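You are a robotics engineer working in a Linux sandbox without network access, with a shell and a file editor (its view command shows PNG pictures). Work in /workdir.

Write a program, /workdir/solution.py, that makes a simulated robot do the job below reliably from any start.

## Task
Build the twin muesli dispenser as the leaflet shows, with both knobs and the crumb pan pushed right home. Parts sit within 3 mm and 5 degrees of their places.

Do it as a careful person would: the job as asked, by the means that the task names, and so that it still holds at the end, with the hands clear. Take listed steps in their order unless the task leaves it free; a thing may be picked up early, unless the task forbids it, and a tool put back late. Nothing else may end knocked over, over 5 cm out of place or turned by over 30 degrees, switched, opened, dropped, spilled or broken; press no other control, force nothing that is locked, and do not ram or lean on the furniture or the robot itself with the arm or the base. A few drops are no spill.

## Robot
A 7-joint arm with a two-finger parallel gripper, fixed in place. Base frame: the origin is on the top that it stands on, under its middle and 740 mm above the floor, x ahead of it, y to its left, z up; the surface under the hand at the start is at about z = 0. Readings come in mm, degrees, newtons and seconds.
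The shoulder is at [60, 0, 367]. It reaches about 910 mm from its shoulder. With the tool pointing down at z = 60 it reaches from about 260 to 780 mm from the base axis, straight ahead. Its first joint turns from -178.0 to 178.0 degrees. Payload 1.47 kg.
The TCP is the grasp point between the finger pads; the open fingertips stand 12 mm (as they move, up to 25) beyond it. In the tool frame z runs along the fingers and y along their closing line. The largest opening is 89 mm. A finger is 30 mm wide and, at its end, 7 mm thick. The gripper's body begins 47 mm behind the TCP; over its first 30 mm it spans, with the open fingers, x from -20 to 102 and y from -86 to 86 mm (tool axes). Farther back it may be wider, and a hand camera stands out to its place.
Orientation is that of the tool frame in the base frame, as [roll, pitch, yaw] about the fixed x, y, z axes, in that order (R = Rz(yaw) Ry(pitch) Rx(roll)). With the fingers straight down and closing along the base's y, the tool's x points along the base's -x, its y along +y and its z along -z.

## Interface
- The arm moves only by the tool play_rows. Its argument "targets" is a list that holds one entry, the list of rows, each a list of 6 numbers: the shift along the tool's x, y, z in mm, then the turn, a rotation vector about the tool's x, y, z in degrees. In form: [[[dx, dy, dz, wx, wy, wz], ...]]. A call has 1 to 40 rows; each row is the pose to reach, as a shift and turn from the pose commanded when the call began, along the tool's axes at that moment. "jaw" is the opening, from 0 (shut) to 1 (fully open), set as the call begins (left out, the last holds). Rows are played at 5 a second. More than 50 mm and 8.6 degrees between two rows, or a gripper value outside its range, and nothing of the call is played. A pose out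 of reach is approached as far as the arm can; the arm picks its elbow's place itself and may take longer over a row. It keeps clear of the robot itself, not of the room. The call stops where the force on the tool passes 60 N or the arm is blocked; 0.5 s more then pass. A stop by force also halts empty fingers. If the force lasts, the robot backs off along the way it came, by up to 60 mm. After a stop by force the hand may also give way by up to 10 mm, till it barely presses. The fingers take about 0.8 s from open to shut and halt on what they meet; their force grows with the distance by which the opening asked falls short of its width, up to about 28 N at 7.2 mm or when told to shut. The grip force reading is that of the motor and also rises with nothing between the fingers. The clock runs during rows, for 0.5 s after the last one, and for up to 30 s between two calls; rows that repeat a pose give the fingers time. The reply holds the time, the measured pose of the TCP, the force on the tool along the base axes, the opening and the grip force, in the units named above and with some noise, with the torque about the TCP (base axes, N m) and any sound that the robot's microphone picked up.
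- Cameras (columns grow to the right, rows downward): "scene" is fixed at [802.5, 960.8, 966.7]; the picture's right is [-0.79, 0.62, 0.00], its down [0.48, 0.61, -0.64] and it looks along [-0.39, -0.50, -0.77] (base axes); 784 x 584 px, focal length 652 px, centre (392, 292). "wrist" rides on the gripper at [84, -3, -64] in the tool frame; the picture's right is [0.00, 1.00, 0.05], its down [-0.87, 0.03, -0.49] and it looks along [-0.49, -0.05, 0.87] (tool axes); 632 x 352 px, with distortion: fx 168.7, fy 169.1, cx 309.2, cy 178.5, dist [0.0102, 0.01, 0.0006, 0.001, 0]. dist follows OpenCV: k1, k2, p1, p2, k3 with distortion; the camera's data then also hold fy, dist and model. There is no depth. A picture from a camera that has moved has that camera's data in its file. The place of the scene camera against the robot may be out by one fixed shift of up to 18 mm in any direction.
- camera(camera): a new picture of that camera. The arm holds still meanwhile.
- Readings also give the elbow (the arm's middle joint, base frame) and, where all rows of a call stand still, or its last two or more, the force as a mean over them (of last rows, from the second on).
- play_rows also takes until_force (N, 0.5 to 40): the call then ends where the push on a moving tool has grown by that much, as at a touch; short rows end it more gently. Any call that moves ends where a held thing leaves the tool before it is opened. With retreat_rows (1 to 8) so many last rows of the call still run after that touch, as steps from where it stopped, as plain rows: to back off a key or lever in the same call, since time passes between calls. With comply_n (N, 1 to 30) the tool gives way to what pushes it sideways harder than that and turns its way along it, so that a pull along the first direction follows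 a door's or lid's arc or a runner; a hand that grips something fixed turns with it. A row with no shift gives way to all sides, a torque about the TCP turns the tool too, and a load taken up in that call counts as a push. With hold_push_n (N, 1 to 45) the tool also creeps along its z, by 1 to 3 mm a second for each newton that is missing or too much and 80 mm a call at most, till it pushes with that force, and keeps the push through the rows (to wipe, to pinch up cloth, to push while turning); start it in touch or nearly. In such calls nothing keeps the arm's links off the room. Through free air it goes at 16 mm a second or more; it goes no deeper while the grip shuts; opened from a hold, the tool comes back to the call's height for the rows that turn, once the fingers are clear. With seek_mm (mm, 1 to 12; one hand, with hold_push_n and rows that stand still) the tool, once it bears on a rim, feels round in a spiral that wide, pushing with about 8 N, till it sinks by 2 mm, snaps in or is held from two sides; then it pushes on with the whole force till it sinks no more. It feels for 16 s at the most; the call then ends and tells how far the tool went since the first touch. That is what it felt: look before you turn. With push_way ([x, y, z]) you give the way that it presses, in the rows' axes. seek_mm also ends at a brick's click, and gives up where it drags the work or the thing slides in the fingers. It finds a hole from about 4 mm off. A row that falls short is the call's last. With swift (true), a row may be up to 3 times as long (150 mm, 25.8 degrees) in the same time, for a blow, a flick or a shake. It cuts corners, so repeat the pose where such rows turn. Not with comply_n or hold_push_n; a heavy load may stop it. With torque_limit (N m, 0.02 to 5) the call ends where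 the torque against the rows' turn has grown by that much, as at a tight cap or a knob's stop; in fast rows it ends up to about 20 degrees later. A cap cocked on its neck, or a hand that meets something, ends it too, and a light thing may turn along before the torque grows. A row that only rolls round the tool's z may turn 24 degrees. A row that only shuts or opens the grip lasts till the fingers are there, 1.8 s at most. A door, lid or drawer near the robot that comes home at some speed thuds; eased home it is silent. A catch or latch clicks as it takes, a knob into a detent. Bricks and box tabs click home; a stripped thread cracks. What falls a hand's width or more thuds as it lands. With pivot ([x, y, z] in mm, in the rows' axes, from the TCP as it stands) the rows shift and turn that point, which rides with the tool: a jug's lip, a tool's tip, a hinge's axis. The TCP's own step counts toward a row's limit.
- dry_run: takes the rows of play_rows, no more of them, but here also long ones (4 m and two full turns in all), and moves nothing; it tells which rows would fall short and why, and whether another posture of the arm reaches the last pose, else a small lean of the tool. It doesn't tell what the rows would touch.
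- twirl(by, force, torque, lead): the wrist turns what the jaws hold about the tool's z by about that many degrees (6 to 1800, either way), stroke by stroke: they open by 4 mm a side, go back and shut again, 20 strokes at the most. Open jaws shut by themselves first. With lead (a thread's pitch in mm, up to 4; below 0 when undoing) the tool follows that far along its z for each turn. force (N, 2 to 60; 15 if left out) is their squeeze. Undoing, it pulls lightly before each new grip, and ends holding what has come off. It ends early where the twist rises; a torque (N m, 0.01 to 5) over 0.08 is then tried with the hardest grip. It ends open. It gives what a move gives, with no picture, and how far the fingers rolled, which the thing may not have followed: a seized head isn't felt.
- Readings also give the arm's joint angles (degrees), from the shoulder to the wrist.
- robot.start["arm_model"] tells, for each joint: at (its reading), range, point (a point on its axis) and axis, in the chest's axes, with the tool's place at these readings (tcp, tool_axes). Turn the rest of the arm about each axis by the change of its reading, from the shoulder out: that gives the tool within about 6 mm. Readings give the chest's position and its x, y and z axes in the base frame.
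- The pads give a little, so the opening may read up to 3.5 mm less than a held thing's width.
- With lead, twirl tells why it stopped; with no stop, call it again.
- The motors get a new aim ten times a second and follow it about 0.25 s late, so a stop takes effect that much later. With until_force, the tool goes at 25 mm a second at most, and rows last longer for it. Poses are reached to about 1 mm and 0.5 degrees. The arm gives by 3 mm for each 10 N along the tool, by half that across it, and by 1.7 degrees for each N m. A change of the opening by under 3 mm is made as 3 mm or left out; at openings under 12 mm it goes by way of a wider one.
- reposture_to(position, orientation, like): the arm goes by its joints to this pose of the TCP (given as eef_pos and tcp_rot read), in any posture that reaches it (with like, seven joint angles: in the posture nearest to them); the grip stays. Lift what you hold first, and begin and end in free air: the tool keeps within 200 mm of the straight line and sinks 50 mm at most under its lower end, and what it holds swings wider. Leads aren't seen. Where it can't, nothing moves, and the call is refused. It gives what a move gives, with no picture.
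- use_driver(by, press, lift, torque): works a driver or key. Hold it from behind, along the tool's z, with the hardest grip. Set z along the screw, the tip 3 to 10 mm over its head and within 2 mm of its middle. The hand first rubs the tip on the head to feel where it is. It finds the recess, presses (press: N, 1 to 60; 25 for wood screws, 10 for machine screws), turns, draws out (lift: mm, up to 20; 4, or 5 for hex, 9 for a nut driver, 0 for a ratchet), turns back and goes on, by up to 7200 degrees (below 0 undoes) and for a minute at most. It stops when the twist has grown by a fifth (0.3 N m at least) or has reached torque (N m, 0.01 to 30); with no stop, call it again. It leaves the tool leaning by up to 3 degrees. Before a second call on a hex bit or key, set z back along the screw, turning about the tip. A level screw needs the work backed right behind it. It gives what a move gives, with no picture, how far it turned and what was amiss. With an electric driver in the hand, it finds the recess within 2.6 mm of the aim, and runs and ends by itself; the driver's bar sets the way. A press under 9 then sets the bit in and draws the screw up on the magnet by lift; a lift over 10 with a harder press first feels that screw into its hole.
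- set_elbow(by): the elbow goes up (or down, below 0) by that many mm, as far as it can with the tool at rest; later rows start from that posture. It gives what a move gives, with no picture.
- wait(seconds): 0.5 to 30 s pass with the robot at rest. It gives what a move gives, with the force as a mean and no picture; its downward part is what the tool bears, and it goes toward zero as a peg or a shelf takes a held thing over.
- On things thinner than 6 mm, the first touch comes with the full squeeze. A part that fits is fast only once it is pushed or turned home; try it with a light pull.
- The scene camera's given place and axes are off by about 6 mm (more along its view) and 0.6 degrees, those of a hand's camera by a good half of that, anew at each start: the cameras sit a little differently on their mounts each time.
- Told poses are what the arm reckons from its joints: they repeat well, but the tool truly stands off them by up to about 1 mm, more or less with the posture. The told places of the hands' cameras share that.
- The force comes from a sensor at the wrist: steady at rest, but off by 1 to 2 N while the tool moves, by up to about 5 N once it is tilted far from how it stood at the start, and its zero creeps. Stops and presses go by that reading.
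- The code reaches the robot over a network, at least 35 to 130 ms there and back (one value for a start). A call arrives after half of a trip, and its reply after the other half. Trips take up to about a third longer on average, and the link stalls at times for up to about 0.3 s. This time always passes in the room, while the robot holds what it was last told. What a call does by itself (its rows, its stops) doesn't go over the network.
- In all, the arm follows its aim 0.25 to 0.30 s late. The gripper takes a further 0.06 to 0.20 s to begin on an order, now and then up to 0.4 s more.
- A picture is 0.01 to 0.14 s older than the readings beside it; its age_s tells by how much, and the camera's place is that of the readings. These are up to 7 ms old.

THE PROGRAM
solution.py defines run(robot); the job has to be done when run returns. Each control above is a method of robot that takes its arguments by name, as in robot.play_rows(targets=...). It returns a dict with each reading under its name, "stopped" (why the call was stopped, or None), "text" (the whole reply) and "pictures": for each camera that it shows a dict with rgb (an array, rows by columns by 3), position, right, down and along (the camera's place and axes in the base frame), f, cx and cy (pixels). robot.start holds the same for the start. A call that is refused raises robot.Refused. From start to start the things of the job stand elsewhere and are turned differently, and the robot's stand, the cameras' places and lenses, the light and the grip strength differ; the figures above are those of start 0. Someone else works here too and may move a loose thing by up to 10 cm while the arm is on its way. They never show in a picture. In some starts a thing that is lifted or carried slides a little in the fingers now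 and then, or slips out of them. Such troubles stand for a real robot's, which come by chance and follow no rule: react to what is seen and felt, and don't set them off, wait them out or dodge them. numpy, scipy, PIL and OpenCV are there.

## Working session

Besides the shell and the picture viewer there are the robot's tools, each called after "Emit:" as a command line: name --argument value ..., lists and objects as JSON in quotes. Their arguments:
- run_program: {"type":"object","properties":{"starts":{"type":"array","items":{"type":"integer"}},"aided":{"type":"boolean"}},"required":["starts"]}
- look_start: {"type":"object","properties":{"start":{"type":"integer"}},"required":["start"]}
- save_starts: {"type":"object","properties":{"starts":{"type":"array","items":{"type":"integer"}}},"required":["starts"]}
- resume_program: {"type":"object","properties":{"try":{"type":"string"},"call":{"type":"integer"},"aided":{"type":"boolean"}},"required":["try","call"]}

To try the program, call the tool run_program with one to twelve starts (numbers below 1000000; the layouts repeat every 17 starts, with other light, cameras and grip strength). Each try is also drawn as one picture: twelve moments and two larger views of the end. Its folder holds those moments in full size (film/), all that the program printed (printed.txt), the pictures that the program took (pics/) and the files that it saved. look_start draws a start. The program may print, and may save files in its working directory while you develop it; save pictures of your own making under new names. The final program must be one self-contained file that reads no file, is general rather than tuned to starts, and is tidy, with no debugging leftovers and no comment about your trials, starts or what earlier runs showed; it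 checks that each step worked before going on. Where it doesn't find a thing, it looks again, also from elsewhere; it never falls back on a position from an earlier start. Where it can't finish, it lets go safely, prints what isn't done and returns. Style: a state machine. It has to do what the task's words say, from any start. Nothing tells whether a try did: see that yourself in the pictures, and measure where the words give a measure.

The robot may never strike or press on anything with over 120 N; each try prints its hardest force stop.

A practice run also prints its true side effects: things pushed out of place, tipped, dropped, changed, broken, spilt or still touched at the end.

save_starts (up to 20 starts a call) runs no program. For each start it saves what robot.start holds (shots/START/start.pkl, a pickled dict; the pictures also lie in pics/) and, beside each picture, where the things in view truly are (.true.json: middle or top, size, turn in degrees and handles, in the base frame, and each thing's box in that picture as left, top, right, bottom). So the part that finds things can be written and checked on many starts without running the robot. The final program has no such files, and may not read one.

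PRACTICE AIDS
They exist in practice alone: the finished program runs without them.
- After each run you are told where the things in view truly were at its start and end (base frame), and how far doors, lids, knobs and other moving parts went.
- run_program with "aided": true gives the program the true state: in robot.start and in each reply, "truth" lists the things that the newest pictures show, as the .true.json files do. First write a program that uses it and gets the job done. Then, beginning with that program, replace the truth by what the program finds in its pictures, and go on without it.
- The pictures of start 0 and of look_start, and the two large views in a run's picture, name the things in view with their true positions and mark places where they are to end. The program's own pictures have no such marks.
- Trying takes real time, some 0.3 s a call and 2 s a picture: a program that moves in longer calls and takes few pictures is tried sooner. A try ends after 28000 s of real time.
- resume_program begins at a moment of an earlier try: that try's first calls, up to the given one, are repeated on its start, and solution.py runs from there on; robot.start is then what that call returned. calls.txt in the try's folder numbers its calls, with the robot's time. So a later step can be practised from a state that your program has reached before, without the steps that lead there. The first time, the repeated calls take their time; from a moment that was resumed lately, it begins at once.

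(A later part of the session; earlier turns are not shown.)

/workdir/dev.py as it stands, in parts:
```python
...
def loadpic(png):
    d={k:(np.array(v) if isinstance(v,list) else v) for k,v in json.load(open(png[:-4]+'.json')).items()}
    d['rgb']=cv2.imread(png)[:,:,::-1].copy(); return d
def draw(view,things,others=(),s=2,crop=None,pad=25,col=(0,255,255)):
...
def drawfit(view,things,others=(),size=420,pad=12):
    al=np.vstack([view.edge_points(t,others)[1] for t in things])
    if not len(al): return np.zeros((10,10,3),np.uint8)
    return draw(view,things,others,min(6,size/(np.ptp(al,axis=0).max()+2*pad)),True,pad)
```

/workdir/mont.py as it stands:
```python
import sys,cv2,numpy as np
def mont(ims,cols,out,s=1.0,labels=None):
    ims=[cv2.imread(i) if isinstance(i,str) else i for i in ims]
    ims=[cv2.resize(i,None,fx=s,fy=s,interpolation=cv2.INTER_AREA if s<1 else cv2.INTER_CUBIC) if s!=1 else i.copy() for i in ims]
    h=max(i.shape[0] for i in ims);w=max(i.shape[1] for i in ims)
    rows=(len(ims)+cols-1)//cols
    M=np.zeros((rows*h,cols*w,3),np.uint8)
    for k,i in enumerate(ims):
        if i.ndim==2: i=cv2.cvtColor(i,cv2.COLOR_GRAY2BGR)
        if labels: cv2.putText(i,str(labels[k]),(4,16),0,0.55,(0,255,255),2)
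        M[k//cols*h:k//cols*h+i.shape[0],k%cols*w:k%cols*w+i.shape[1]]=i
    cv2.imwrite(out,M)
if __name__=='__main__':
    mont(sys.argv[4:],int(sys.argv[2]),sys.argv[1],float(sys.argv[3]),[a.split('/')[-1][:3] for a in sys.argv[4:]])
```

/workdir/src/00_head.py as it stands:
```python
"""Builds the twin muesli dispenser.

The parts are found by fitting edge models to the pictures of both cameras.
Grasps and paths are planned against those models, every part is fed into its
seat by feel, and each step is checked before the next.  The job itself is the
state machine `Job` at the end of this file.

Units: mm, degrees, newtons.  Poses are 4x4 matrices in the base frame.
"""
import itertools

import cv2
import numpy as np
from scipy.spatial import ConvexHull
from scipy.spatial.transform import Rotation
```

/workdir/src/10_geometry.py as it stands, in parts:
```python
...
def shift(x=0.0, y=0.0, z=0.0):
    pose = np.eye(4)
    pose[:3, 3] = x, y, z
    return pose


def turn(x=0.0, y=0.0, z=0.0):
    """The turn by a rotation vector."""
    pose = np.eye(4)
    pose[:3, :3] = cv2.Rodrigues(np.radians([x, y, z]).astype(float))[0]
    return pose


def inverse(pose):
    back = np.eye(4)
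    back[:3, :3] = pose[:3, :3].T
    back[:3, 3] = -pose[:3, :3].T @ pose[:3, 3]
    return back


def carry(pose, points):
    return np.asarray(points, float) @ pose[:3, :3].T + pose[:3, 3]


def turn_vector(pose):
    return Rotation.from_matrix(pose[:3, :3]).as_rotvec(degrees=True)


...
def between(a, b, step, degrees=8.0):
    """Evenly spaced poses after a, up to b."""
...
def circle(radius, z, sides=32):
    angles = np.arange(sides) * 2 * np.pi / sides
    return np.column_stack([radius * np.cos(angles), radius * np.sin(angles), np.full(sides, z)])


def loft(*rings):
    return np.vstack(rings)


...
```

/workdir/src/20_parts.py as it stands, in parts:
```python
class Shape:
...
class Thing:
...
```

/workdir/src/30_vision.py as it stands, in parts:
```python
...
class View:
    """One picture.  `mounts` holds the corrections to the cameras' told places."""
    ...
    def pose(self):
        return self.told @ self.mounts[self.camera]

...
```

View /workdir/start0/pics/000_scene.png

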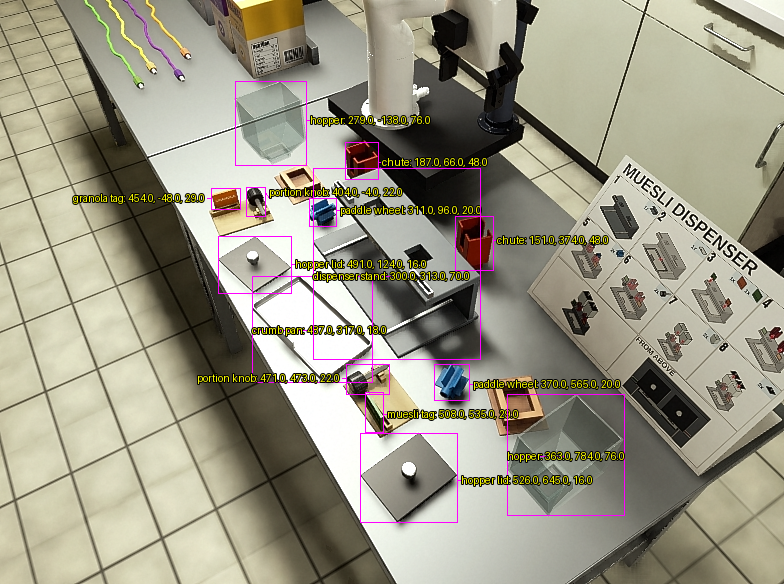

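```bash
cd /workdir && python3 -c "
from mont import mont
mont([f'shots/{i}/pics/000_scene.png' for i in range(1,10)],3,'v/m0.png',0.8,list(range(1,10)))
"; python3 -c "
import pickle,json
s=pickle.load(open('/workdir/shots/0/start.pkl','rb'))
for k,v in s.items():
    if k!='pictures': print(k,':',v)
print({k:v for k,v in s['pictures']['wrist'].items() if k!='rgb'})
t=json.load(open('/workdir/shots/0/pics/000_scene.true.json'))
for x in (t if isinstance(t,list) else t.items()): print(x)
"
```

```text
stopped : None
text : clock: 0.0
eef_pos: [205.1, 373.8, 415.2]
tcp_rot: [180.0, 0.0, -180.0]
force: [0.0, 0.0, 0.0]
wrist_torque: [0.0, 0.0, 0.0]
finger_gap: 88.8
grip_force: 0.0
joint angles: [61.0, -15.3, 6.8, 118.2, 1.8, 77.1, -112.9]
elbow: [41.0, -21.1, 663.0]
chest position: [0.2, 0.1, 366.9]
chest axes: [[1.0, 0.0, 0.0], [0.0, 1.0, 0.0], [0.0, 0.0, 1.0]]
clock : 0.0
eef_pos : [205.1, 373.8, 415.2]
tcp_rot : [180.0, 0.0, -180.0]
force : [0.0, 0.0, 0.0]
wrist_torque : [0.0, 0.0, 0.0]
finger_gap : 88.8
grip_force : 0.0
joint angles : [61.0, -15.3, 6.8, 118.2, 1.8, 77.1, -112.9]
elbow : [41.0, -21.1, 663.0]
chest position : [0.2, 0.1, 366.9]
chest axes : [[1.0, 0.0, 0.0], [0.0, 1.0, 0.0], [0.0, 0.0, 1.0]]
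arm_model : {'at': [60.97, -15.33, 6.79, 118.18, 1.85, 77.05, -112.9], 'range': [[-175.0, 175.0], [-116.0, 118.0], [-175.0, 175.0], [-3.0, 181.0], [-175.0, 175.0], [-95.0, 178.0], [-175.0, 175.0]], 'point': [[60.0, 0.0, 0.0], [60.0, 0.0, 0.0], [22.4, -67.7, 282.6], [41.4, -20.8, 296.4], [175.6, 303.7, 295.1], [175.6, 303.7, 295.1], [205.2, 373.7, 198.1]], 'axis': [[0.0, 0.0, 1.0], [-0.8744, 0.4852, 0.0], [-0.1283, -0.2312, 0.9644], [-0.9236, 0.3821, -0.0313], [0.379, 0.8979, -0.2241], [-0.9213, 0.3889, 0.0002], [-0.0001, 0.0, -1.0]], 'slides': [False, False, False, False, False, False, False], 'tcp': [205.2, 373.7, 48.3], 'tool_axes': [[-1.0, -0.0003, 0.0002], [-0.0003, 1.0, 0.0], [-0.0001, 0.0, -1.0]]}
{'position': array([120.3, 371.3, 479.7]), 'right': array([ 3.000e-04,  9.987e-01, -5.170e-02]), 'down': array([0.8727, 0.0249, 0.4877]), 'along': array([ 0.4882, -0.0453, -0.8716]), 'f': 168.7, 'cx': 309.2, 'cy': 178.5, 'fy': 169.1, 'dist': array([0.0102, 0.01  , 0.0006, 0.001 , 0.    ]), 'model': 'radial', 'age_s': 0.038}
('time_s', 0.0)
('things', [{'name': 'crumb pan', 'centre': [487.0, 317.0, 18.0], 'size': [215.0, 113.0, 37.0], 'yaw': 94.0, 'tilt': 0, 'foot_top_z': [0.0, 36.0], 'box': [252, 276, 372, 382]}, {'name': 'muesli tag', 'centre': [508.0, 535.0, 29.0], 'size': [51.0, 4.0, 46.0], 'yaw': -99.0, 'tilt': 0, 'foot_top_z': [6.0, 52.0], 'box': [365, 392, 383, 432]}, {'name': 'chute', 'centre': [187.0, 66.0, 48.0], 'size': [57.0, 47.0, 96.0], 'yaw': 81.0, 'tilt': 0, 'foot_top_z': [0.0, 96.0], 'box': [345, 142, 378, 179]}, {'name': 'paddle wheel', 'centre': [311.0, 96.0, 20.0], 'size': [46.0, 41.0, 57.0], 'yaw': 88.0, 'tilt': 90, 'foot_top_z': [0.0, 41.0], 'box': [309, 198, 336, 226]}, {'name': 'portion knob', 'centre': [404.0, -4.0, 22.0], 'size': [33.0, 33.0, 74.0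], 'yaw': -13.0, 'tilt': 90, 'foot_top_z': [6.0, 38.0], 'box': [246, 187, 265, 216]}, {'name': 'hopper', 'centre': [279.0, -138.0, 76.0], 'size': [113.0, 87.0, 153.0], 'yaw': 178.0, 'tilt': 0, 'foot_top_z': [0.0, 152.0], 'box': [235, 81, 306, 165]}, {'name': 'hopper lid', 'centre': [491.0, 124.0, 16.0], 'size': [117.0, 91.0, 34.0], 'yaw': -84.0, 'tilt': 0, 'foot_top_z': [0.0, 33.0], 'box': [218, 236, 291, 293]}, {'name': 'granola tag', 'centre': [454.0, -48.0, 29.0], 'size': [51.0, 4.0, 46.0], 'yaw': 166.0, 'tilt': 0, 'foot_top_z': [6.0, 52.0], 'box': [211, 188, 240, 209]}, {'name': 'chute', 'centre': [151.0, 374.0, 48.0], 'size': [57.0, 47.0, 96.0], 'yaw': -112.0, 'tilt': 0, 'foot_top_z': [0.0, 96.0], 'box': [455, 216, 493, 270]}, {'name': 'paddle wheel', 'centre': [370.0, 565.0, 20.0], 'size': [46.0, 41.0, 57.0], 'yaw': 113.0, 'tilt': 90, 'foot_top_z': [0.0, 41.0], 'box': [434, 364, 469, 400]}, {'name': 'portion knob', 'centre': [471.0, 473.0, 22.0], 'size': [33.0, 33.0, 74.0], 'yaw': 86.0, 'tilt': 90, 'foot_top_z': [6.0, 38.0], 'box': [346, 364, 389, 394]}, {'name': 'hopper', 'centre': [363.0, 784.0, 76.0], 'size': [113.0, 87.0, 153.0], 'yaw': 178.0, 'tilt': 0, 'foot_top_z': [0.0, 152.0], 'box': [507, 394, 624, 515]}, {'name': 'hopper lid', 'centre': [526.0, 645.0, 16.0], 'size': [117.0, 91.0, 34.0], 'yaw': 0.0, 'tilt': 0, 'foot_top_z': [0.0, 33.0], 'box': [360, 433, 457, 522]}, {'name': 'dispenser stand', 'centre': [300.0, 313.0, 70.0], 'size': [328.0, 174.0, 140.0], 'yaw': 84.0, 'tilt': 0, 'foot_top_z': [0.0, 140.0], 'box': [313, 168, 480, 359]}])
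```

View /workdir/v/m0.png

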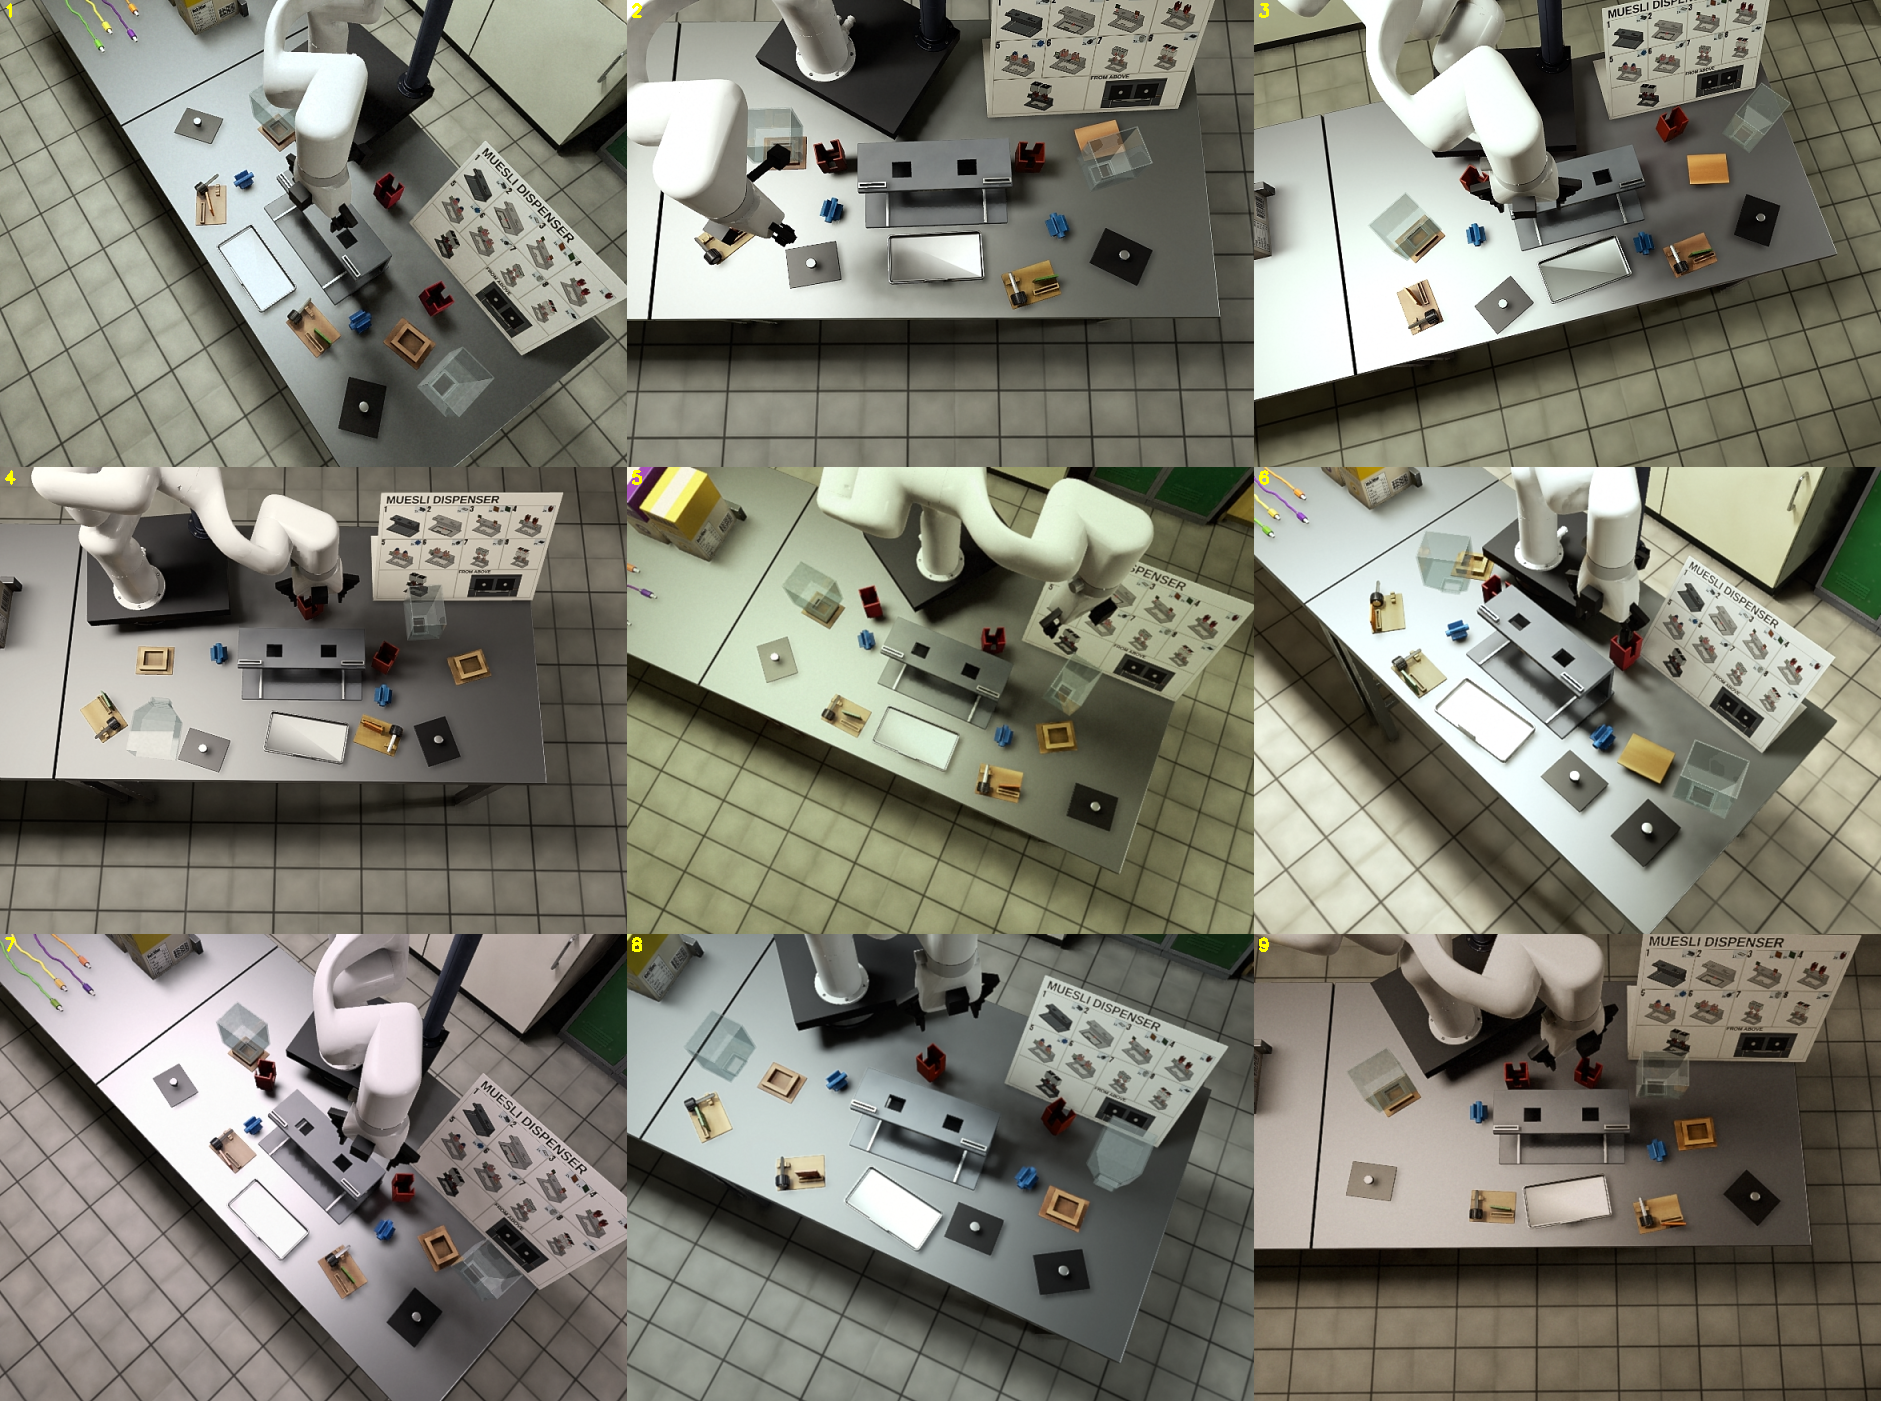

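```bash
cd /workdir && cat src/00_head.py src/10_geometry.py > solution.py && cat >> solution.py <<'EOF'
np.set_printoptions(precision=2,suppress=True,linewidth=200)
def P(o):
    T=np.eye(4); T[:3,:3]=Rotation.from_euler('xyz',o['tcp_rot'],degrees=True).as_matrix(); T[:3,3]=o['eef_pos']; return T
def down(x,y,z,h): return shift(x,y,z)@turn(z=h)@turn(x=180)
def run(robot):
    S=dict(cmd=P(robot.start))
    def rows(ps): return [[*map(float,(inverse(S['cmd'])@p)[:3,3]),*map(float,turn_vector(inverse(S['cmd'])@p))] for p in ps]
    def rep(tag,o):
        M=P(o); print(tag,'t',o['clock'],'err',M[:3,3]-S['cmd'][:3,3],turn_vector(inverse(S['cmd'])@M),'F',o['force'],'q',np.round(o['joint angles']),o['stopped']); S['m']=M
    def go(tag,T,step=45,hold=0,**kw):
        ps=between(S['cmd'],T,step)+[T]*hold
        o=robot.play_rows(targets=[rows(ps)],**kw); S['cmd']=T; rep(tag,o); return o
    go('a',down(400,200,350,90)); go('still',S['cmd']); go('still',S['cmd'],hold=3); rep('wait',robot.wait(seconds=1))
    go('b',down(600,400,250,30),hold=2); go('still',S['cmd'],hold=2)
    go('+0.5',shift(.5)@S['cmd']);go('+0.5',shift(.5)@S['cmd']);go('+0.5',shift(.5)@S['cmd']);go('-0.5',shift(-.5)@S['cmd']);go('-0.5',shift(-.5)@S['cmd'])
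    go('c',down(330,-20,250,0),hold=2); go('still',S['cmd'],hold=2)
    o=robot.dry_run(targets=[rows([down(330,-20,100,0),down(900,0,100,0)])]); print({k:v for k,v in o.items() if k!='truth'})
    o=robot.dry_run(targets=[rows([down(330,-20,100,0)])]); print({k:v for k,v in o.items() if k!='truth'})
    o=robot.dry_run(targets=[rows([down(187,66,250,0),down(187,66,90,0)])]); print(o['text'])
    o=robot.dry_run(targets=[rows([down(330,-20,250,90),down(330,-20,250,179),down(330,-20,250,220)])]); print(o['text'])
    go('d',down(230,520,250,70),hold=2,jaw=0); go('e',down(230,520,45,70),hold=2)
    o=go('touch',down(230,520,15,70),step=1,until_force=3); print(o['text'])
    S['cmd']=S['m']; go('still',S['cmd'],hold=3); go('up5',shift(z=5)@S['cmd'],hold=3);go('up10',shift(z=10)@S['cmd'],hold=3)
    o=go('touch5',down(230,520,0,70),step=5,until_force=5); print(o['text'])
    S['cmd']=S['m']; go('still',S['cmd'],hold=3); go('up5',shift(z=5)@S['cmd'],hold=3);go('up10',shift(z=10)@S['cmd'],hold=3)
    o=go('touch30',down(230,520,0,70),step=2,until_force=30); print(o['text'])
    S['cmd']=S['m']; go('still',S['cmd'],hold=3); go('up5',shift(z=5)@S['cmd'],hold=3);go('up10',shift(z=10)@S['cmd'],hold=3)
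    o=go('push',S['cmd'],hold=15,hold_push_n=5); print(o['text'])
    S['cmd']=S['m']; go('still',S['cmd'],hold=3)
    o=go('seek',S['cmd'],hold=5,hold_push_n=8,seek_mm=2); print(o['text'])
    S['cmd']=S['m']; go('up',shift(z=200)@S['cmd'],hold=3)
    rep('elbow',robot.set_elbow(by=100))
    T=down(400,200,350,90); S['cmd']=T; rep('repost',robot.reposture_to(position=[400,200,350],orientation=[180,0,90],like=[30,0,0,100,0,70,-60]))
    go('still',S['cmd'],hold=2)
    for j in (.5,.47,.4,.1,.12,1): print(j,go('jaw',S['cmd'],jaw=j)['finger_gap'])
    go('f',down(500,500,200,60)@turn(y=40),hold=2); go('g',down(400,0,200,60)@turn(x=40),hold=2); go('h',down(400,200,350,90),hold=2)
EOF
```

```text
(no output)
```

Emit:
run_program --starts '[0]' --aided true

```text
start 0: the program ran to its end; ended at 95 s after 47 calls; force stops 0; side effects: none; picture: runs/009_start0/film.png
truly, at the start (base frame, mm): crumb pan middle [487.0, 317.0, 18.0], turned 94.0 degrees; muesli tag middle [508.0, 535.0, 29.0], turned -99.0 degrees; chute middle [187.0, 66.0, 48.0], turned 81.0 degrees; paddle wheel middle [311.0, 96.0, 20.0], turned 88.0 degrees; portion knob middle [404.0, -4.0, 22.0], turned -13.0 degrees; hopper middle [279.0, -138.0, 76.0], turned 178.0 degrees; hopper lid middle [491.0, 124.0, 16.0], turned -84.0 degrees; granola tag middle [454.0, -48.0, 29.0], turned 166.0 degrees; chute middle [151.0, 374.0, 48.0], turned -112.0 degrees; paddle wheel middle [370.0, 565.0, 20.0], turned 113.0 degrees; portion knob middle [471.0, 473.0, 22.0], turned 86.0 degrees; hopper middle [363.0, 784.0, 76.0], turned 178.0 degrees; hopper lid middle [526.0, 645.0, 16.0], turned 0.0 degrees; dispenser stand middle [300.0, 313.0, 70.0], turned 84.0 degrees
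truly, at the end (base frame, mm): crumb pan middle [487.0, 317.0, 18.0], turned 94.0 degrees; muesli tag middle [508.0, 535.0, 29.0], turned -99.0 degrees; chute middle [187.0, 66.0, 48.0], turned 81.0 degrees; paddle wheel middle [311.0, 96.0, 20.0], turned 88.0 degrees; portion knob middle [404.0, -4.0, 22.0], turned -13.0 degrees; hopper middle [279.0, -138.0, 76.0], turned 178.0 degrees; hopper lid middle [491.0, 124.0, 16.0], turned -84.0 degrees; granola tag middle [454.0, -48.0, 29.0], turned 166.0 degrees; chute middle [151.0, 374.0, 48.0], turned -112.0 degrees; paddle wheel middle [370.0, 565.0, 20.0], turned 113.0 degrees; portion knob middle [471.0, 473.0, 22.0], turned 86.0 degrees; hopper middle [363.0, 784.0, 76.0], turned 178.0 degrees; hopper lid middle [526.0, 645.0, 16.0], turned 0.0 degrees; dispenser stand middle [300.0, 312.0, 70.0], turned 84.0 degrees; parts rest middle [442.0, -15.0, 11.0], turned -13.0 degrees; hopper holder middle [291.0, -22.0, 11.0], turned 82.0 degrees
0]
finger_gap: 0.0
grip_force: 22.6
joint angles: [64.8, 45.1, 7.1, 107.5, -11.0, 28.1, 9.1]
elbow: [157.9, 223.8, 537.1]
joints allow a turn about the tool's z of: [200.0, -210.0]
chest position: [0.2, 0.1, 366.9]
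chest axes: [[1.0, 0.0, 0.0], [0.0, 1.0, 0.0001], [0.0, -0.0001, 1.0]]
still t 54.8 err [0. 0. 0.] [ 0.   0.  -0.1] F [-0.7, -2.3, 5.3] q [ 65.  45.   7. 108. -11.  28.   9.] None
seek t 71.7 err [0.3 0.4 0. ] [ 0.   0.1 -0.6] F [-1.3, -3.5, 10.6] q [ 64.  45.   8. 107. -12.  28.   9.] None
clock: 71.7
eef_pos: [229.5, 520.4, 23.6]
tcp_rot: [179.8, -0.1, 71.0]
force: [-1.3, -3.5, 10.6]
mean force: [0.26, -0.64, 8.16]
wrist_torque: [-0.18, 0.05, 0.03]
finger_gap: 0.0
grip_force: 22.9
joint angles: [64.3, 45.2, 7.6, 107.4, -11.8, 28.1, 9.1]
elbow: [159.8, 222.9, 537.0]
joints allow a turn about the tool's z of: [200.0, -210.0]
the tool went since the first touch: [0.4, 0.3, 0.0]
chest position: [0.2, -0.0, 366.9]
chest axes: [[1.0, 0.0, 0.0001], [0.0, 1.0, 0.0002], [-0.0001, -0.0002, 1.0]]
up t 73.9 err [-0.2 -1.6 -4.4] [0.2 0.1 0.6] F [-0.1, 0.1, 0.2] q [ 60.  22.  13. 108.  -6.  51.   6.] None
elbow t 74.9 err [-0.2 -1.6 -4.5] [0.2 0.1 0.6] F [-0.2, 0.1, 0.3] q [ 60.  22.  13. 108.  -6.  51.   6.] None
repost t 77.1 err [-0.5 -0.6  0.5] [0.1 0.  0.2] F [0.1, 0.0, -0.2] q [ 37. -15.  -6. 129.  -2.  66. -58.] None
still t 78.3 err [-0.3  0.3  0.2] [0.1 0.  0.2] F [0.0, 0.1, 0.0] q [ 37. -15.  -6. 129.  -2.  66. -58.] None
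jaw t 79.8 err [-0.3  0.3  0.2] [0.1 0.  0.2] F [0.0, 0.0, -0.1] q [ 37. -15.  -6. 129.  -2.  66. -58.] None
0.5 44.4
jaw t 81.2 err [-0.3  0.2  0.2] [0.1 0.  0.2] F [-0.1, 0.1, -0.1] q [ 37. -15.  -6. 129.  -2.  66. -58.] None
0.47 41.2
jaw t 82.2 err [-0.3  0.2  0.1] [0.1 0.  0.2] F [0.0, 0.1, -0.1] q [ 37. -15.  -6. 129.  -2.  66. -58.] None
0.4 35.2
jaw t 83.4 err [-0.3  0.2  0.1] [0.1 0.  0.2] F [0.0, 0.1, 0.0] q [ 37. -15.  -6. 129.  -2.  66. -58.] None
0.1 8.8
jaw t 84.9 err [-0.3  0.2  0. ] [0.1 0.  0.2] F [0.0, 0.1, -0.1] q [ 37. -15.  -6. 129.  -2.  66. -58.] None
0.12 10.8
jaw t 86.5 err [-0.3  0.2 -0.1] [ 0.1 -0.1  0.2] F [0.0, 0.1, -0.1] q [ 37. -15.  -6. 129.  -2.  66. -58.] None
1 88.8
f t 89.2 err [ 0.1 -0.9  0. ] [ 0.13 -0.1  -0.15] F [0.2, 0.3, 0.3] q [ 36.  33.  19. 111.  45.  -3. -58.] None
g t 92.6 err [-0.2 -0.3  0. ] [ 0.    0.01 -0.14] F [-1.1, 0.3, 0.6] q [ -7.  16.  -2. 120.  14.  82. -76.] None
h t 95.0 err [-0.2  0.   0. ] [ 0.   0.  -0.2] F [-0.3, 0.1, 0.3] q [ 11. -16.  17. 129.   5.  66. -64.] None
```

```bash
cd /workdir && grep -v "^chest\|^elbow:\|^joint\|^grip_f\|^finger_g\|^clock" runs/009_start0/printed.txt | head -75 | cut -c1-900
```

```text
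a t 3.0 err [ 0.5 -0.3  0.1] [-0.   0.3  0. ] F [-0.2, 0.0, 0.2] q [ 35. -15.  -4. 129.  -1.  66. -59.] None
still t 3.9 err [ 0.1 -0.1  0.1] [ 0.   0.3 -0.1] F [-0.1, 0.1, 0.1] q [ 35. -15.  -4. 129.  -1.  66. -59.] None
still t 5.3 err [ 0.1 -0.1  0.1] [ 0.   0.3 -0.1] F [-0.1, 0.2, 0.0] q [ 35. -15.  -4. 129.  -1.  66. -59.] None
wait t 6.9 err [ 0.1 -0.1  0.1] [ 0.   0.3 -0.1] F [-0.1, 0.2, 0.0] q [ 35. -15.  -4. 129.  -1.  66. -59.] None
b t 9.6 err [-0.4  0.   0.1] [ 0.1 -0.1  0. ] F [-0.1, 0.1, 0.1] q [39. 46. -4. 63.  3. 71.  5.] None
still t 10.8 err [-0.4 -0.1  0.1] [ 0.1 -0.1  0. ] F [-0.1, 0.0, -0.1] q [39. 46. -4. 63.  3. 71.  5.] None
+0.5 t 11.6 err [-0.4  0.7 -0.2] [ 0.1 -0.1  0. ] F [-0.1, 0.0, 0.1] q [39. 46. -4. 62.  3. 72.  5.] None
+0.5 t 12.5 err [ 0.2 -0.2  0. ] [ 0.1 -0.1  0. ] F [-0.1, 0.0, 0.1] q [39. 46. -4. 62.  3. 72.  5.] None
+0.5 t 13.3 err [-0.4 -0.1  0. ] [ 0.1 -0.1  0. ] F [0.0, 0.0, 0.2] q [39. 46. -4. 62.  3. 72.  5.] None
-0.5 t 14.2 err [ 0.1 -0.1  0.1] [ 0.1 -0.1  0. ] F [-0.1, 0.1, 0.1] q [39. 46. -4. 62.  3. 72.  5.] None
-0.5 t 15.0 err [ 0.6 -0.1  0.1] [ 0.1 -0.1  0. ] F [0.0, 0.0, 0.2] q [39. 46. -4. 62.  3. 72.  5.] None
c t 18.5 err [-0.1  0.5 -0.2] [ 0.   0.2 -0.1] F [0.0, 0.0, 0.3] q [ 18. -38. -23. 161. -17.  56.  10.] None
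still t 19.7 err [ 0.1  0.6 -0.1] [ 0.   0.2 -0.1] F [0.0, 0.0, 0.2] q [ 18. -38. -23. 161. -17.  56.  10.] None
{'stopped': None, 'text': 'would fall short: row 2 (row 2: the arm is stretched; short by 116.0 mm and 0.0 degrees; no clear posture reaches the last pose from here)', 'would fall short': 'row 2 (row 2: the arm is stretched; short by 116.0 mm and 0.0 degrees; no clear posture reaches the last pose from here)', 'pictures': {}}
{'stopped': None, 'text': 'every row is in reach', 'every row is in reach': '', 'pictures': {}}
would fall short: row 2 (row 2: joint 2, 4 at its end (1 is at the shoulder); short by 101.0 mm and 0.0 degrees; another posture of the arm reaches the last pose)
every row is in reach
d t 23.8 err [-0.8 -0.2 -0.4] [ 0.  -0.2  0.1] F [0.0, 0.0, 0.1] q [ 63.  19.  10. 105.  -4.  56.   5.] None
e t 25.8 err [-0.5 -0.1  0. ] [ 0.  -0.2  0.2] F [-0.1, 0.0, 0.0] q [ 65.  42.   7. 108. -10.  30.   9.] None
touch t 31.2 err [0.  0.2 8.8] [ 0.  -0.2  0.2] F [0.1, -0.3, 0.6] q [ 65.  45.   7. 107. -10.  28.   9.] stopped in row 24: the force on the tool changed by as much as was asked; the commanded pose now lies on the row's line, as far along as the tool got
eef_pos: [230.0, 520.2, 23.8]
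tcp_rot: [180.0, 0.2, 69.8]
force: [0.1, -0.3, 0.6]
wrist_torque: [0.02, 0.01, -0.01]
stopped in row 24: the force on the tool changed by as much as was asked; the commanded pose now lies on the row's line, as far along as the tool got
still t 32.6 err [0.  0.1 0. ] [0. 0. 0.] F [0.1, -0.2, 0.4] q [ 65.  45.   7. 107. -10.  28.   9.] None
up5 t 34.1 err [ 0.  -0.3  0. ] [0. 0. 0.] F [0.0, 0.0, 0.3] q [ 65.  44.   7. 108. -10.  29.   9.] None
up10 t 35.5 err [-0.2 -0.6  0.1] [0. 0. 0.] F [0.0, 0.1, 0.3] q [ 65.  43.   7. 108. -10.  30.   9.] None
touch5 t 37.1 err [-0.8 -0.5 23.9] [ 0.  -0.1  0.2] F [0.1, -0.4, 1.2] q [ 65.  45.   7. 108. -10.  28.   9.] stopped in row 5: the force on the tool changed by as much as was asked; the commanded pose now lies on the row's line, as far along as the tool got
eef_pos: [229.2, 519.5, 23.9]
tcp_rot: [180.0, 0.1, 69.8]
force: [0.1, -0.4, 1.2]
wrist_torque: [-0.02, -0.02, -0.01]
stopped in row 5: the force on the tool changed by as much as was asked; the commanded pose now lies on the row's line, as far along as the tool got
still t 38.6 err [ 0.6  0.9 -0.2] [-0.   0.  -0.1] F [-0.1, 0.1, 0.3] q [ 65.  45.   7. 107. -10.  28.   9.] None
up5 t 40.0 err [0.6 0.7 0.2] [-0.   0.  -0.1] F [-0.1, 0.1, 0.2] q [ 65.  44.   7. 108. -10.  29.   9.] None
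up10 t 41.4 err [ 0.3  0.3 -0.4] [-0.   0.  -0.1] F [0.0, 0.0, 0.0] q [ 65.  43.   7. 108. -10.  30.   9.] None
touch30 t 45.2 err [ 0.2  0.8 23.7] [-0.1  0.  -0.5] F [0.1, 0.6, 1.7] q [ 65.  45.   7. 107. -11.  28.   9.] stopped in row 16: the force on the tool changed by as much as was asked; the commanded pose now lies on the row's line, as far along as the tool got
eef_pos: [230.2, 520.8, 23.7]
tcp_rot: [179.9, 0.0, 70.5]
force: [0.1, 0.6, 1.7]
wrist_torque: [0.03, -0.01, -0.01]
stopped in row 16: the force on the tool changed by as much as was asked; the commanded pose now lies on the row's line, as far along as the tool got
still t 46.7 err [-0.2 -0.6  0.1] [-0.  -0.   0.1] F [0.0, 0.9, 2.0] q [ 65.  45.   7. 107. -11.  28.   9.] None
up5 t 48.1 err [-1.1 -0.8 -0.2] [-0.1  0.  -0. ] F [0.0, 0.1, 0.1] q [ 65.  44.   7. 108. -11.  28.   9.] None
up10 t 49.5 err [-1.  -1.1 -0.7] [-0.1  0.  -0. ] F [-0.1, 0.0, 0.1] q [ 64.  43.   7. 108. -11.  29.   9.] None
push t 53.4 err [ -1.   -0.8 -15.1] [-0.1 -0.   0.1] F [-0.7, -2.3, 5.2] q [ 65.  45.   7. 108. -11.  28.   9.] None
eef_pos: [229.2, 520.0, 23.6]
tcp_rot: [179.8, 0.0, 70.4]
force: [-0.7, -2.3, 5.2]
mean force: [-0.4, -1.22, 3.06]
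wrist_torque: [-0.06, 0.03, 0.0]
still t 54.8 err [0. 0. 0.] [ 0.   0.  -0.1] F [-0.7, -2.3, 5.3] q [ 65.  45.   7. 108. -11.  28.   9.] None
seek t 71.7 err [0.3 0.4 0. ] [ 0.   0.1 -0.6] F [-1.3, -3.5, 10.6] q [ 64.  45.   8. 107. -12.  28.   9.] None
eef_pos: [229.5, 520.4, 23.6]
tcp_rot: [179.8, -0.1, 71.0]
force: [-1.3, -3.5, 10.6]
mean force: [0.26, -0.64, 8.16]
wrist_torque: [-0.18, 0.05, 0.03]
the tool went since the first touch: [0.4, 0.3, 0.0]
up t 73.9 err [-0.2 -1.6 -4.4] [0.2 0.1 0.6] F [-0.1, 0.1, 0.2] q [ 60.  22.  13. 108.  -6.  51.   6.] None
elbow t 74.9 err [-0.2 -1.6 -4.5] [0.2 0.1 0.6] F [-0.2, 0.1, 0.3] q [ 60.  22.  13. 108.  -6.  51.   6.] None
repost t 77.1 err [-0.5 -0.6  0.5] [0.1 0.  0.2] F [0.1, 0.0, -0.2] q [ 37. -15.  -6. 129.  -2.  66. -58.] None
still t 78.3 err [-0.3  0.3  0.2] [0.1 0.  0.2] F [0.0, 0.1, 0.0] q [ 37. -15.  -6. 129.  -2.  66. -58.] None
jaw t 79.8 err [-0.3  0.3  0.2] [0.1 0.  0.2] F [0.0, 0.0, -0.1] q [ 37. -15.  -6. 129.  -2.  66. -58.] None
0.5 44.4
jaw t 81.2 err [-0.3  0.2  0.2] [0.1 0.  0.2] F [-0.1, 0.1, -0.1] q [ 37. -15.  -6. 129.  -2.  66. -58.] None
0.47 41.2
jaw t 82.2 err [-0.3  0.2  0.1] [0.1 0.  0.2] F [0.0, 0.1, -0.1] q [ 37. -15.  -6. 129.  -2.  66. -58.] None
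0.4 35.2
jaw t 83.4 err [-0.3  0.2  0.1] [0.1 0.  0.2] F [0.0, 0.1, 0.0] q [ 37. -15.  -6. 129.  -2.  66. -58.] None
0.1 8.8
jaw t 84.9 err [-0.3  0.2  0. ] [0.1 0.  0.2] F [0.0, 0.1, -0.1] q [ 37. -15.  -6. 129.  -2.  66. -58.] None
0.12 10.8
jaw t 86.5 err [-0.3  0.2 -0.1] [ 0.1 -0.1  0.2] F [0.0, 0.1, -0.1] q [ 37. -15.  -6. 129.  -2.  66. -58.] None
```

```bash
cd /workdir
cat > t.py <<'EOF'
from dev import *
for i in range(17):
    t=json.load(open(f'shots/{i}/pics/000_scene.true.json'))['things']
    c=np.array([x['centre'] for x in t]); az=np.degrees(np.arctan2(c[:,1],c[:,0]-60)); r=np.hypot(c[:,1],c[:,0]-60)
    s=[x for x in t if 'stand' in x['name']][0]; k=t.index(s)
    print(i,len(t),'az',az.min().round(),r[az.argmin()].round(),az.max().round(),r[az.argmax()].round(),'stand az',az[k].round(),'r',r[k].round(),'yaw',s['yaw'],'yaw-az',(s['yaw']-az[k]).round())
ims=[]
m=dict(scene=np.eye(4))
base=Thing('b',Shape([box(-130,145,-132,211,70,100),carry(shift(-37,150),loft(circle(25,100),circle(25,900))),carry(shift(60,0),loft(circle(63,100),circle(63,110)))],8),np.eye(4))
for i in (1,2,7,12,28,29):
    ims.append(draw(View(loadpic(f'shots/{i}/pics/000_scene.png'),'scene',m),[base],s=1))
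mont(ims,3,'v/m0.png',.8)
EOF
python3 t.py
```

```text
0 14 az -32.0 259.0 76.0 385.0 stand az 53.0 r 394.0 yaw 84.0 yaw-az 31.0
1 15 az -27.0 366.0 76.0 349.0 stand az 49.0 r 417.0 yaw 84.0 yaw-az 35.0
2 16 az -2.0 477.0 99.0 641.0 stand az 72.0 r 353.0 yaw 123.0 yaw-az 51.0
3 14 az -35.0 320.0 89.0 462.0 stand az 47.0 r 282.0 yaw 102.0 yaw-az 55.0
4 15 az -22.0 279.0 82.0 421.0 stand az 61.0 r 438.0 yaw 84.0 yaw-az 23.0
5 16 az -106.0 345.0 36.0 504.0 stand az -31.0 r 300.0 yaw 34.0 yaw-az 65.0
6 15 az -43.0 238.0 77.0 348.0 stand az 40.0 r 309.0 yaw 84.0 yaw-az 44.0
7 15 az -70.0 268.0 60.0 649.0 stand az 19.0 r 287.0 yaw 75.0 yaw-az 56.0
8 14 az -75.0 316.0 42.0 598.0 stand az 13.0 r 399.0 yaw 53.0 yaw-az 40.0
9 14 az -79.0 223.0 43.0 507.0 stand az 14.0 r 355.0 yaw 59.0 yaw-az 45.0Traceback (most recent call last):
  File "/workdir/t.py", line 5, in <module>
    s=[x for x in t if 'stand' in x['name']][0]; k=t.index(s)
      ~~~~~~~~~~~~~~~~~~~~~~~~~~~~~~~~~~~~~~^^^
IndexError: list index out of range
```

View /workdir/v/m0.png

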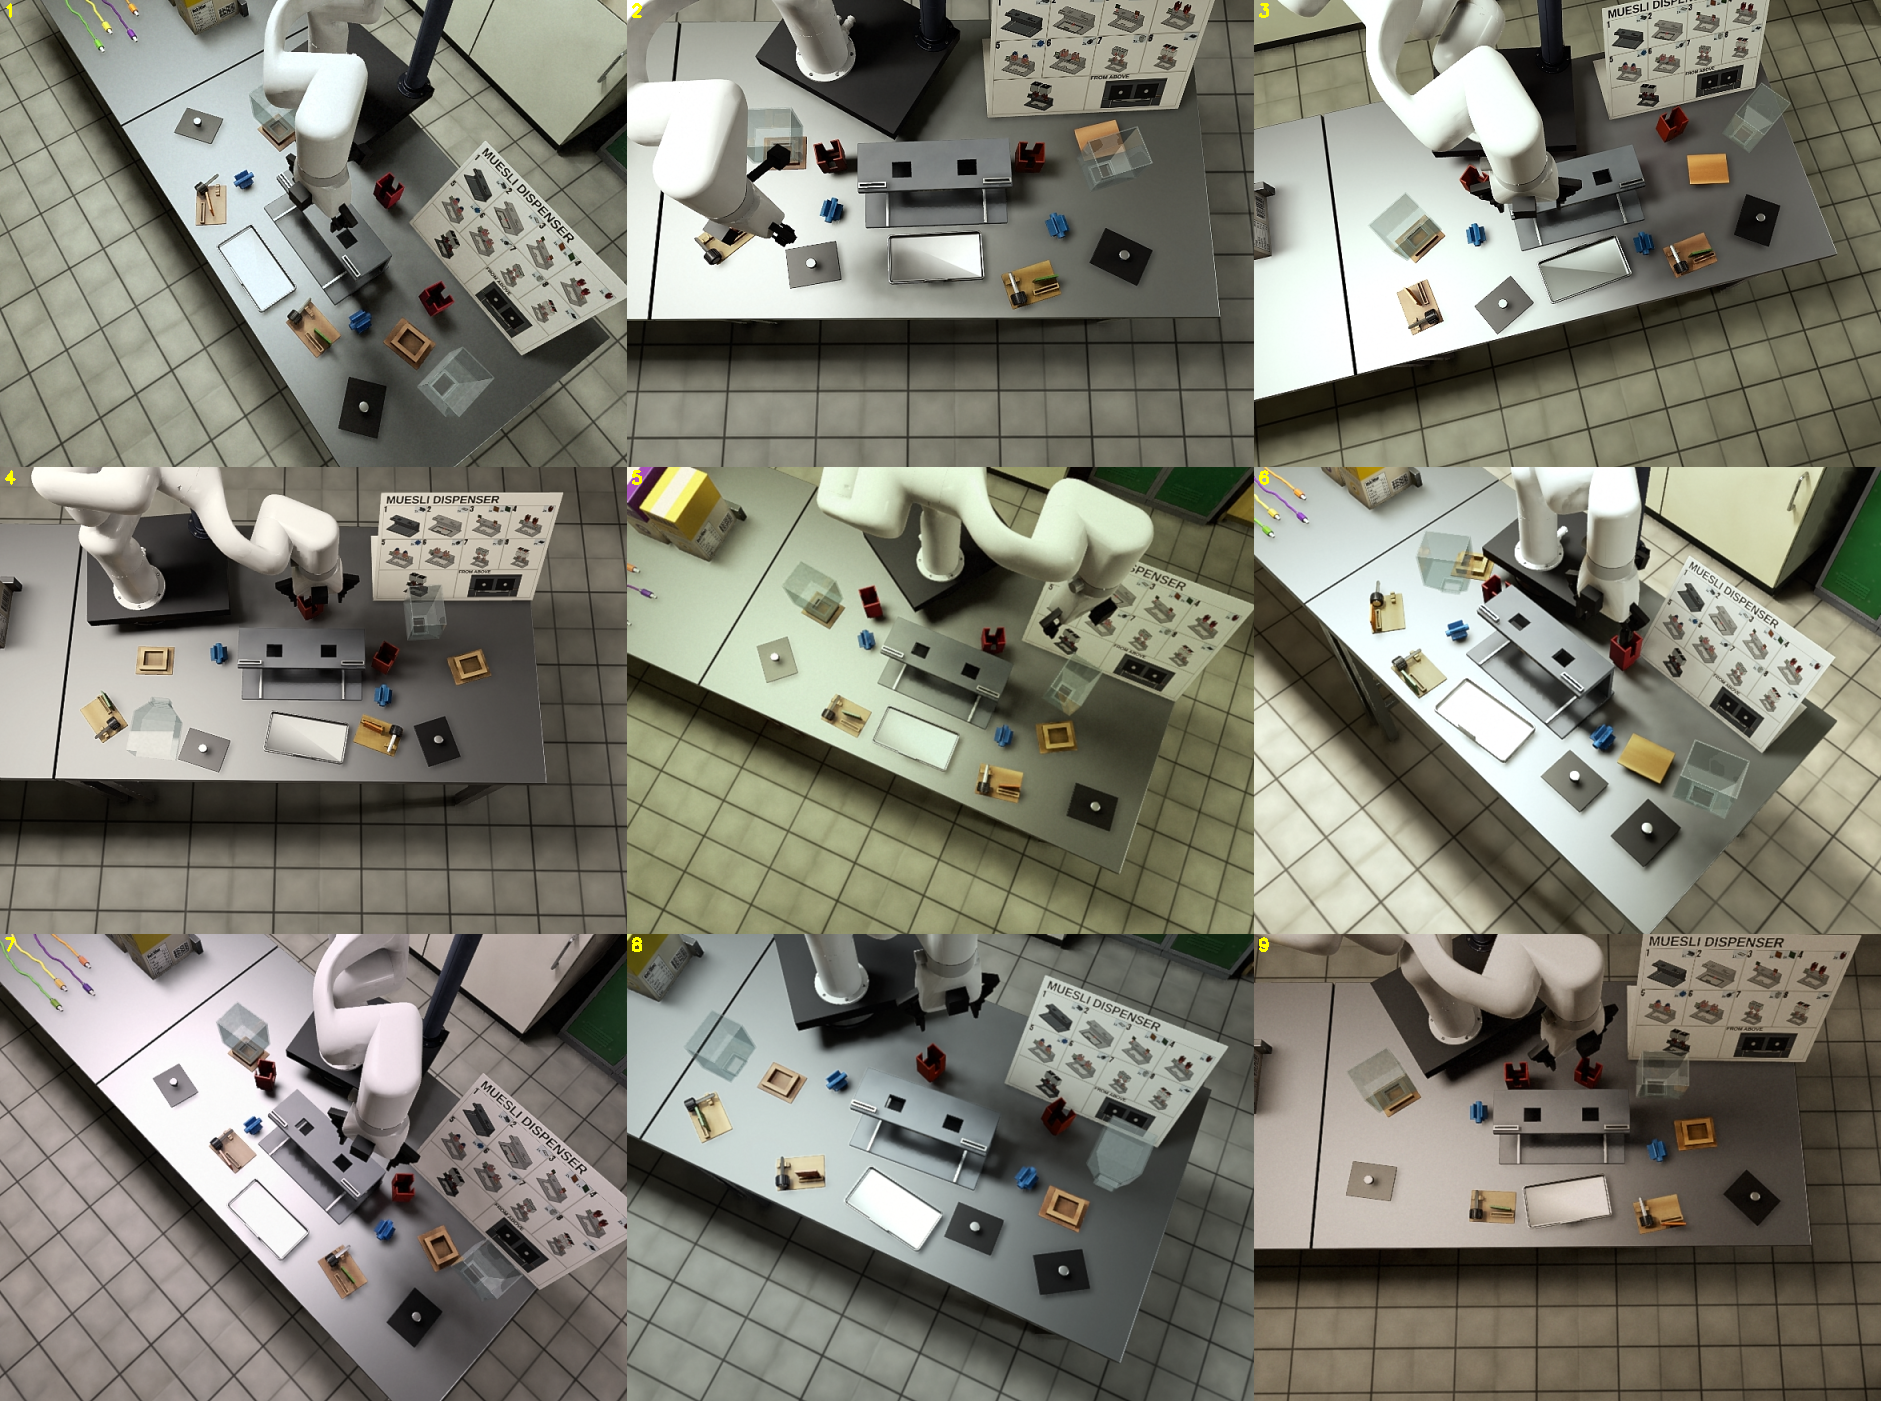

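```bash
cd /workdir && cat > t.py <<'EOF'
from dev import *
m=dict(scene=np.eye(4)); L=[];A=[]
for i in range(34):
    if i==30: continue
    t=json.load(open(f'shots/{i}/pics/000_scene.true.json'))['things']
    s=[x for x in t if 'stand' in x['name']]
    if not s: continue
    S=inverse(shift(*s[0]['centre'])@turn(z=s[0]['yaw'])); c=carry(S,[x['centre'] for x in t])
    v=View(loadpic(f'shots/{i}/pics/000_scene.png'),'scene',m); hit=v.eye-v.pose[:3,2]*v.eye[2]/v.pose[2,2]
    L.append([*c.min(0)[:2],*c.max(0)[:2],*carry(S,hit)[:2],*carry(S,[60,0,0])[:2]])
print('minxy maxxy hit shoulder'); print(np.min(L,0),np.max(L,0),np.mean(L,0),sep='\n')
ims=[]
base=Thing('b',Shape([box(-130,145,-132,211,70,100),carry(shift(-75,160),loft(circle(25,100),circle(25,900))),carry(shift(60,0),loft(circle(63,100),circle(63,110)))],5),np.eye(4))
for i in (1,2,7,12,28,29):
    ims.append(drawfit(View(loadpic(f'shots/{i}/pics/000_scene.png'),'scene',m),[base],size=420))
mont(ims,3,'v/m0.png')
EOF
python3 t.py
```

```text
minxy maxxy hit shoulder
[-524.95 -258.29  334.86   90.23  -29.72 -101.26 -402.28  172.9 ]
[-363.92 -195.5   492.02  292.79  152.08  104.77  -99.31  276.5 ]
[-456.94 -220.35  445.98  166.23   24.61  -47.13 -236.64  232.64]
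```

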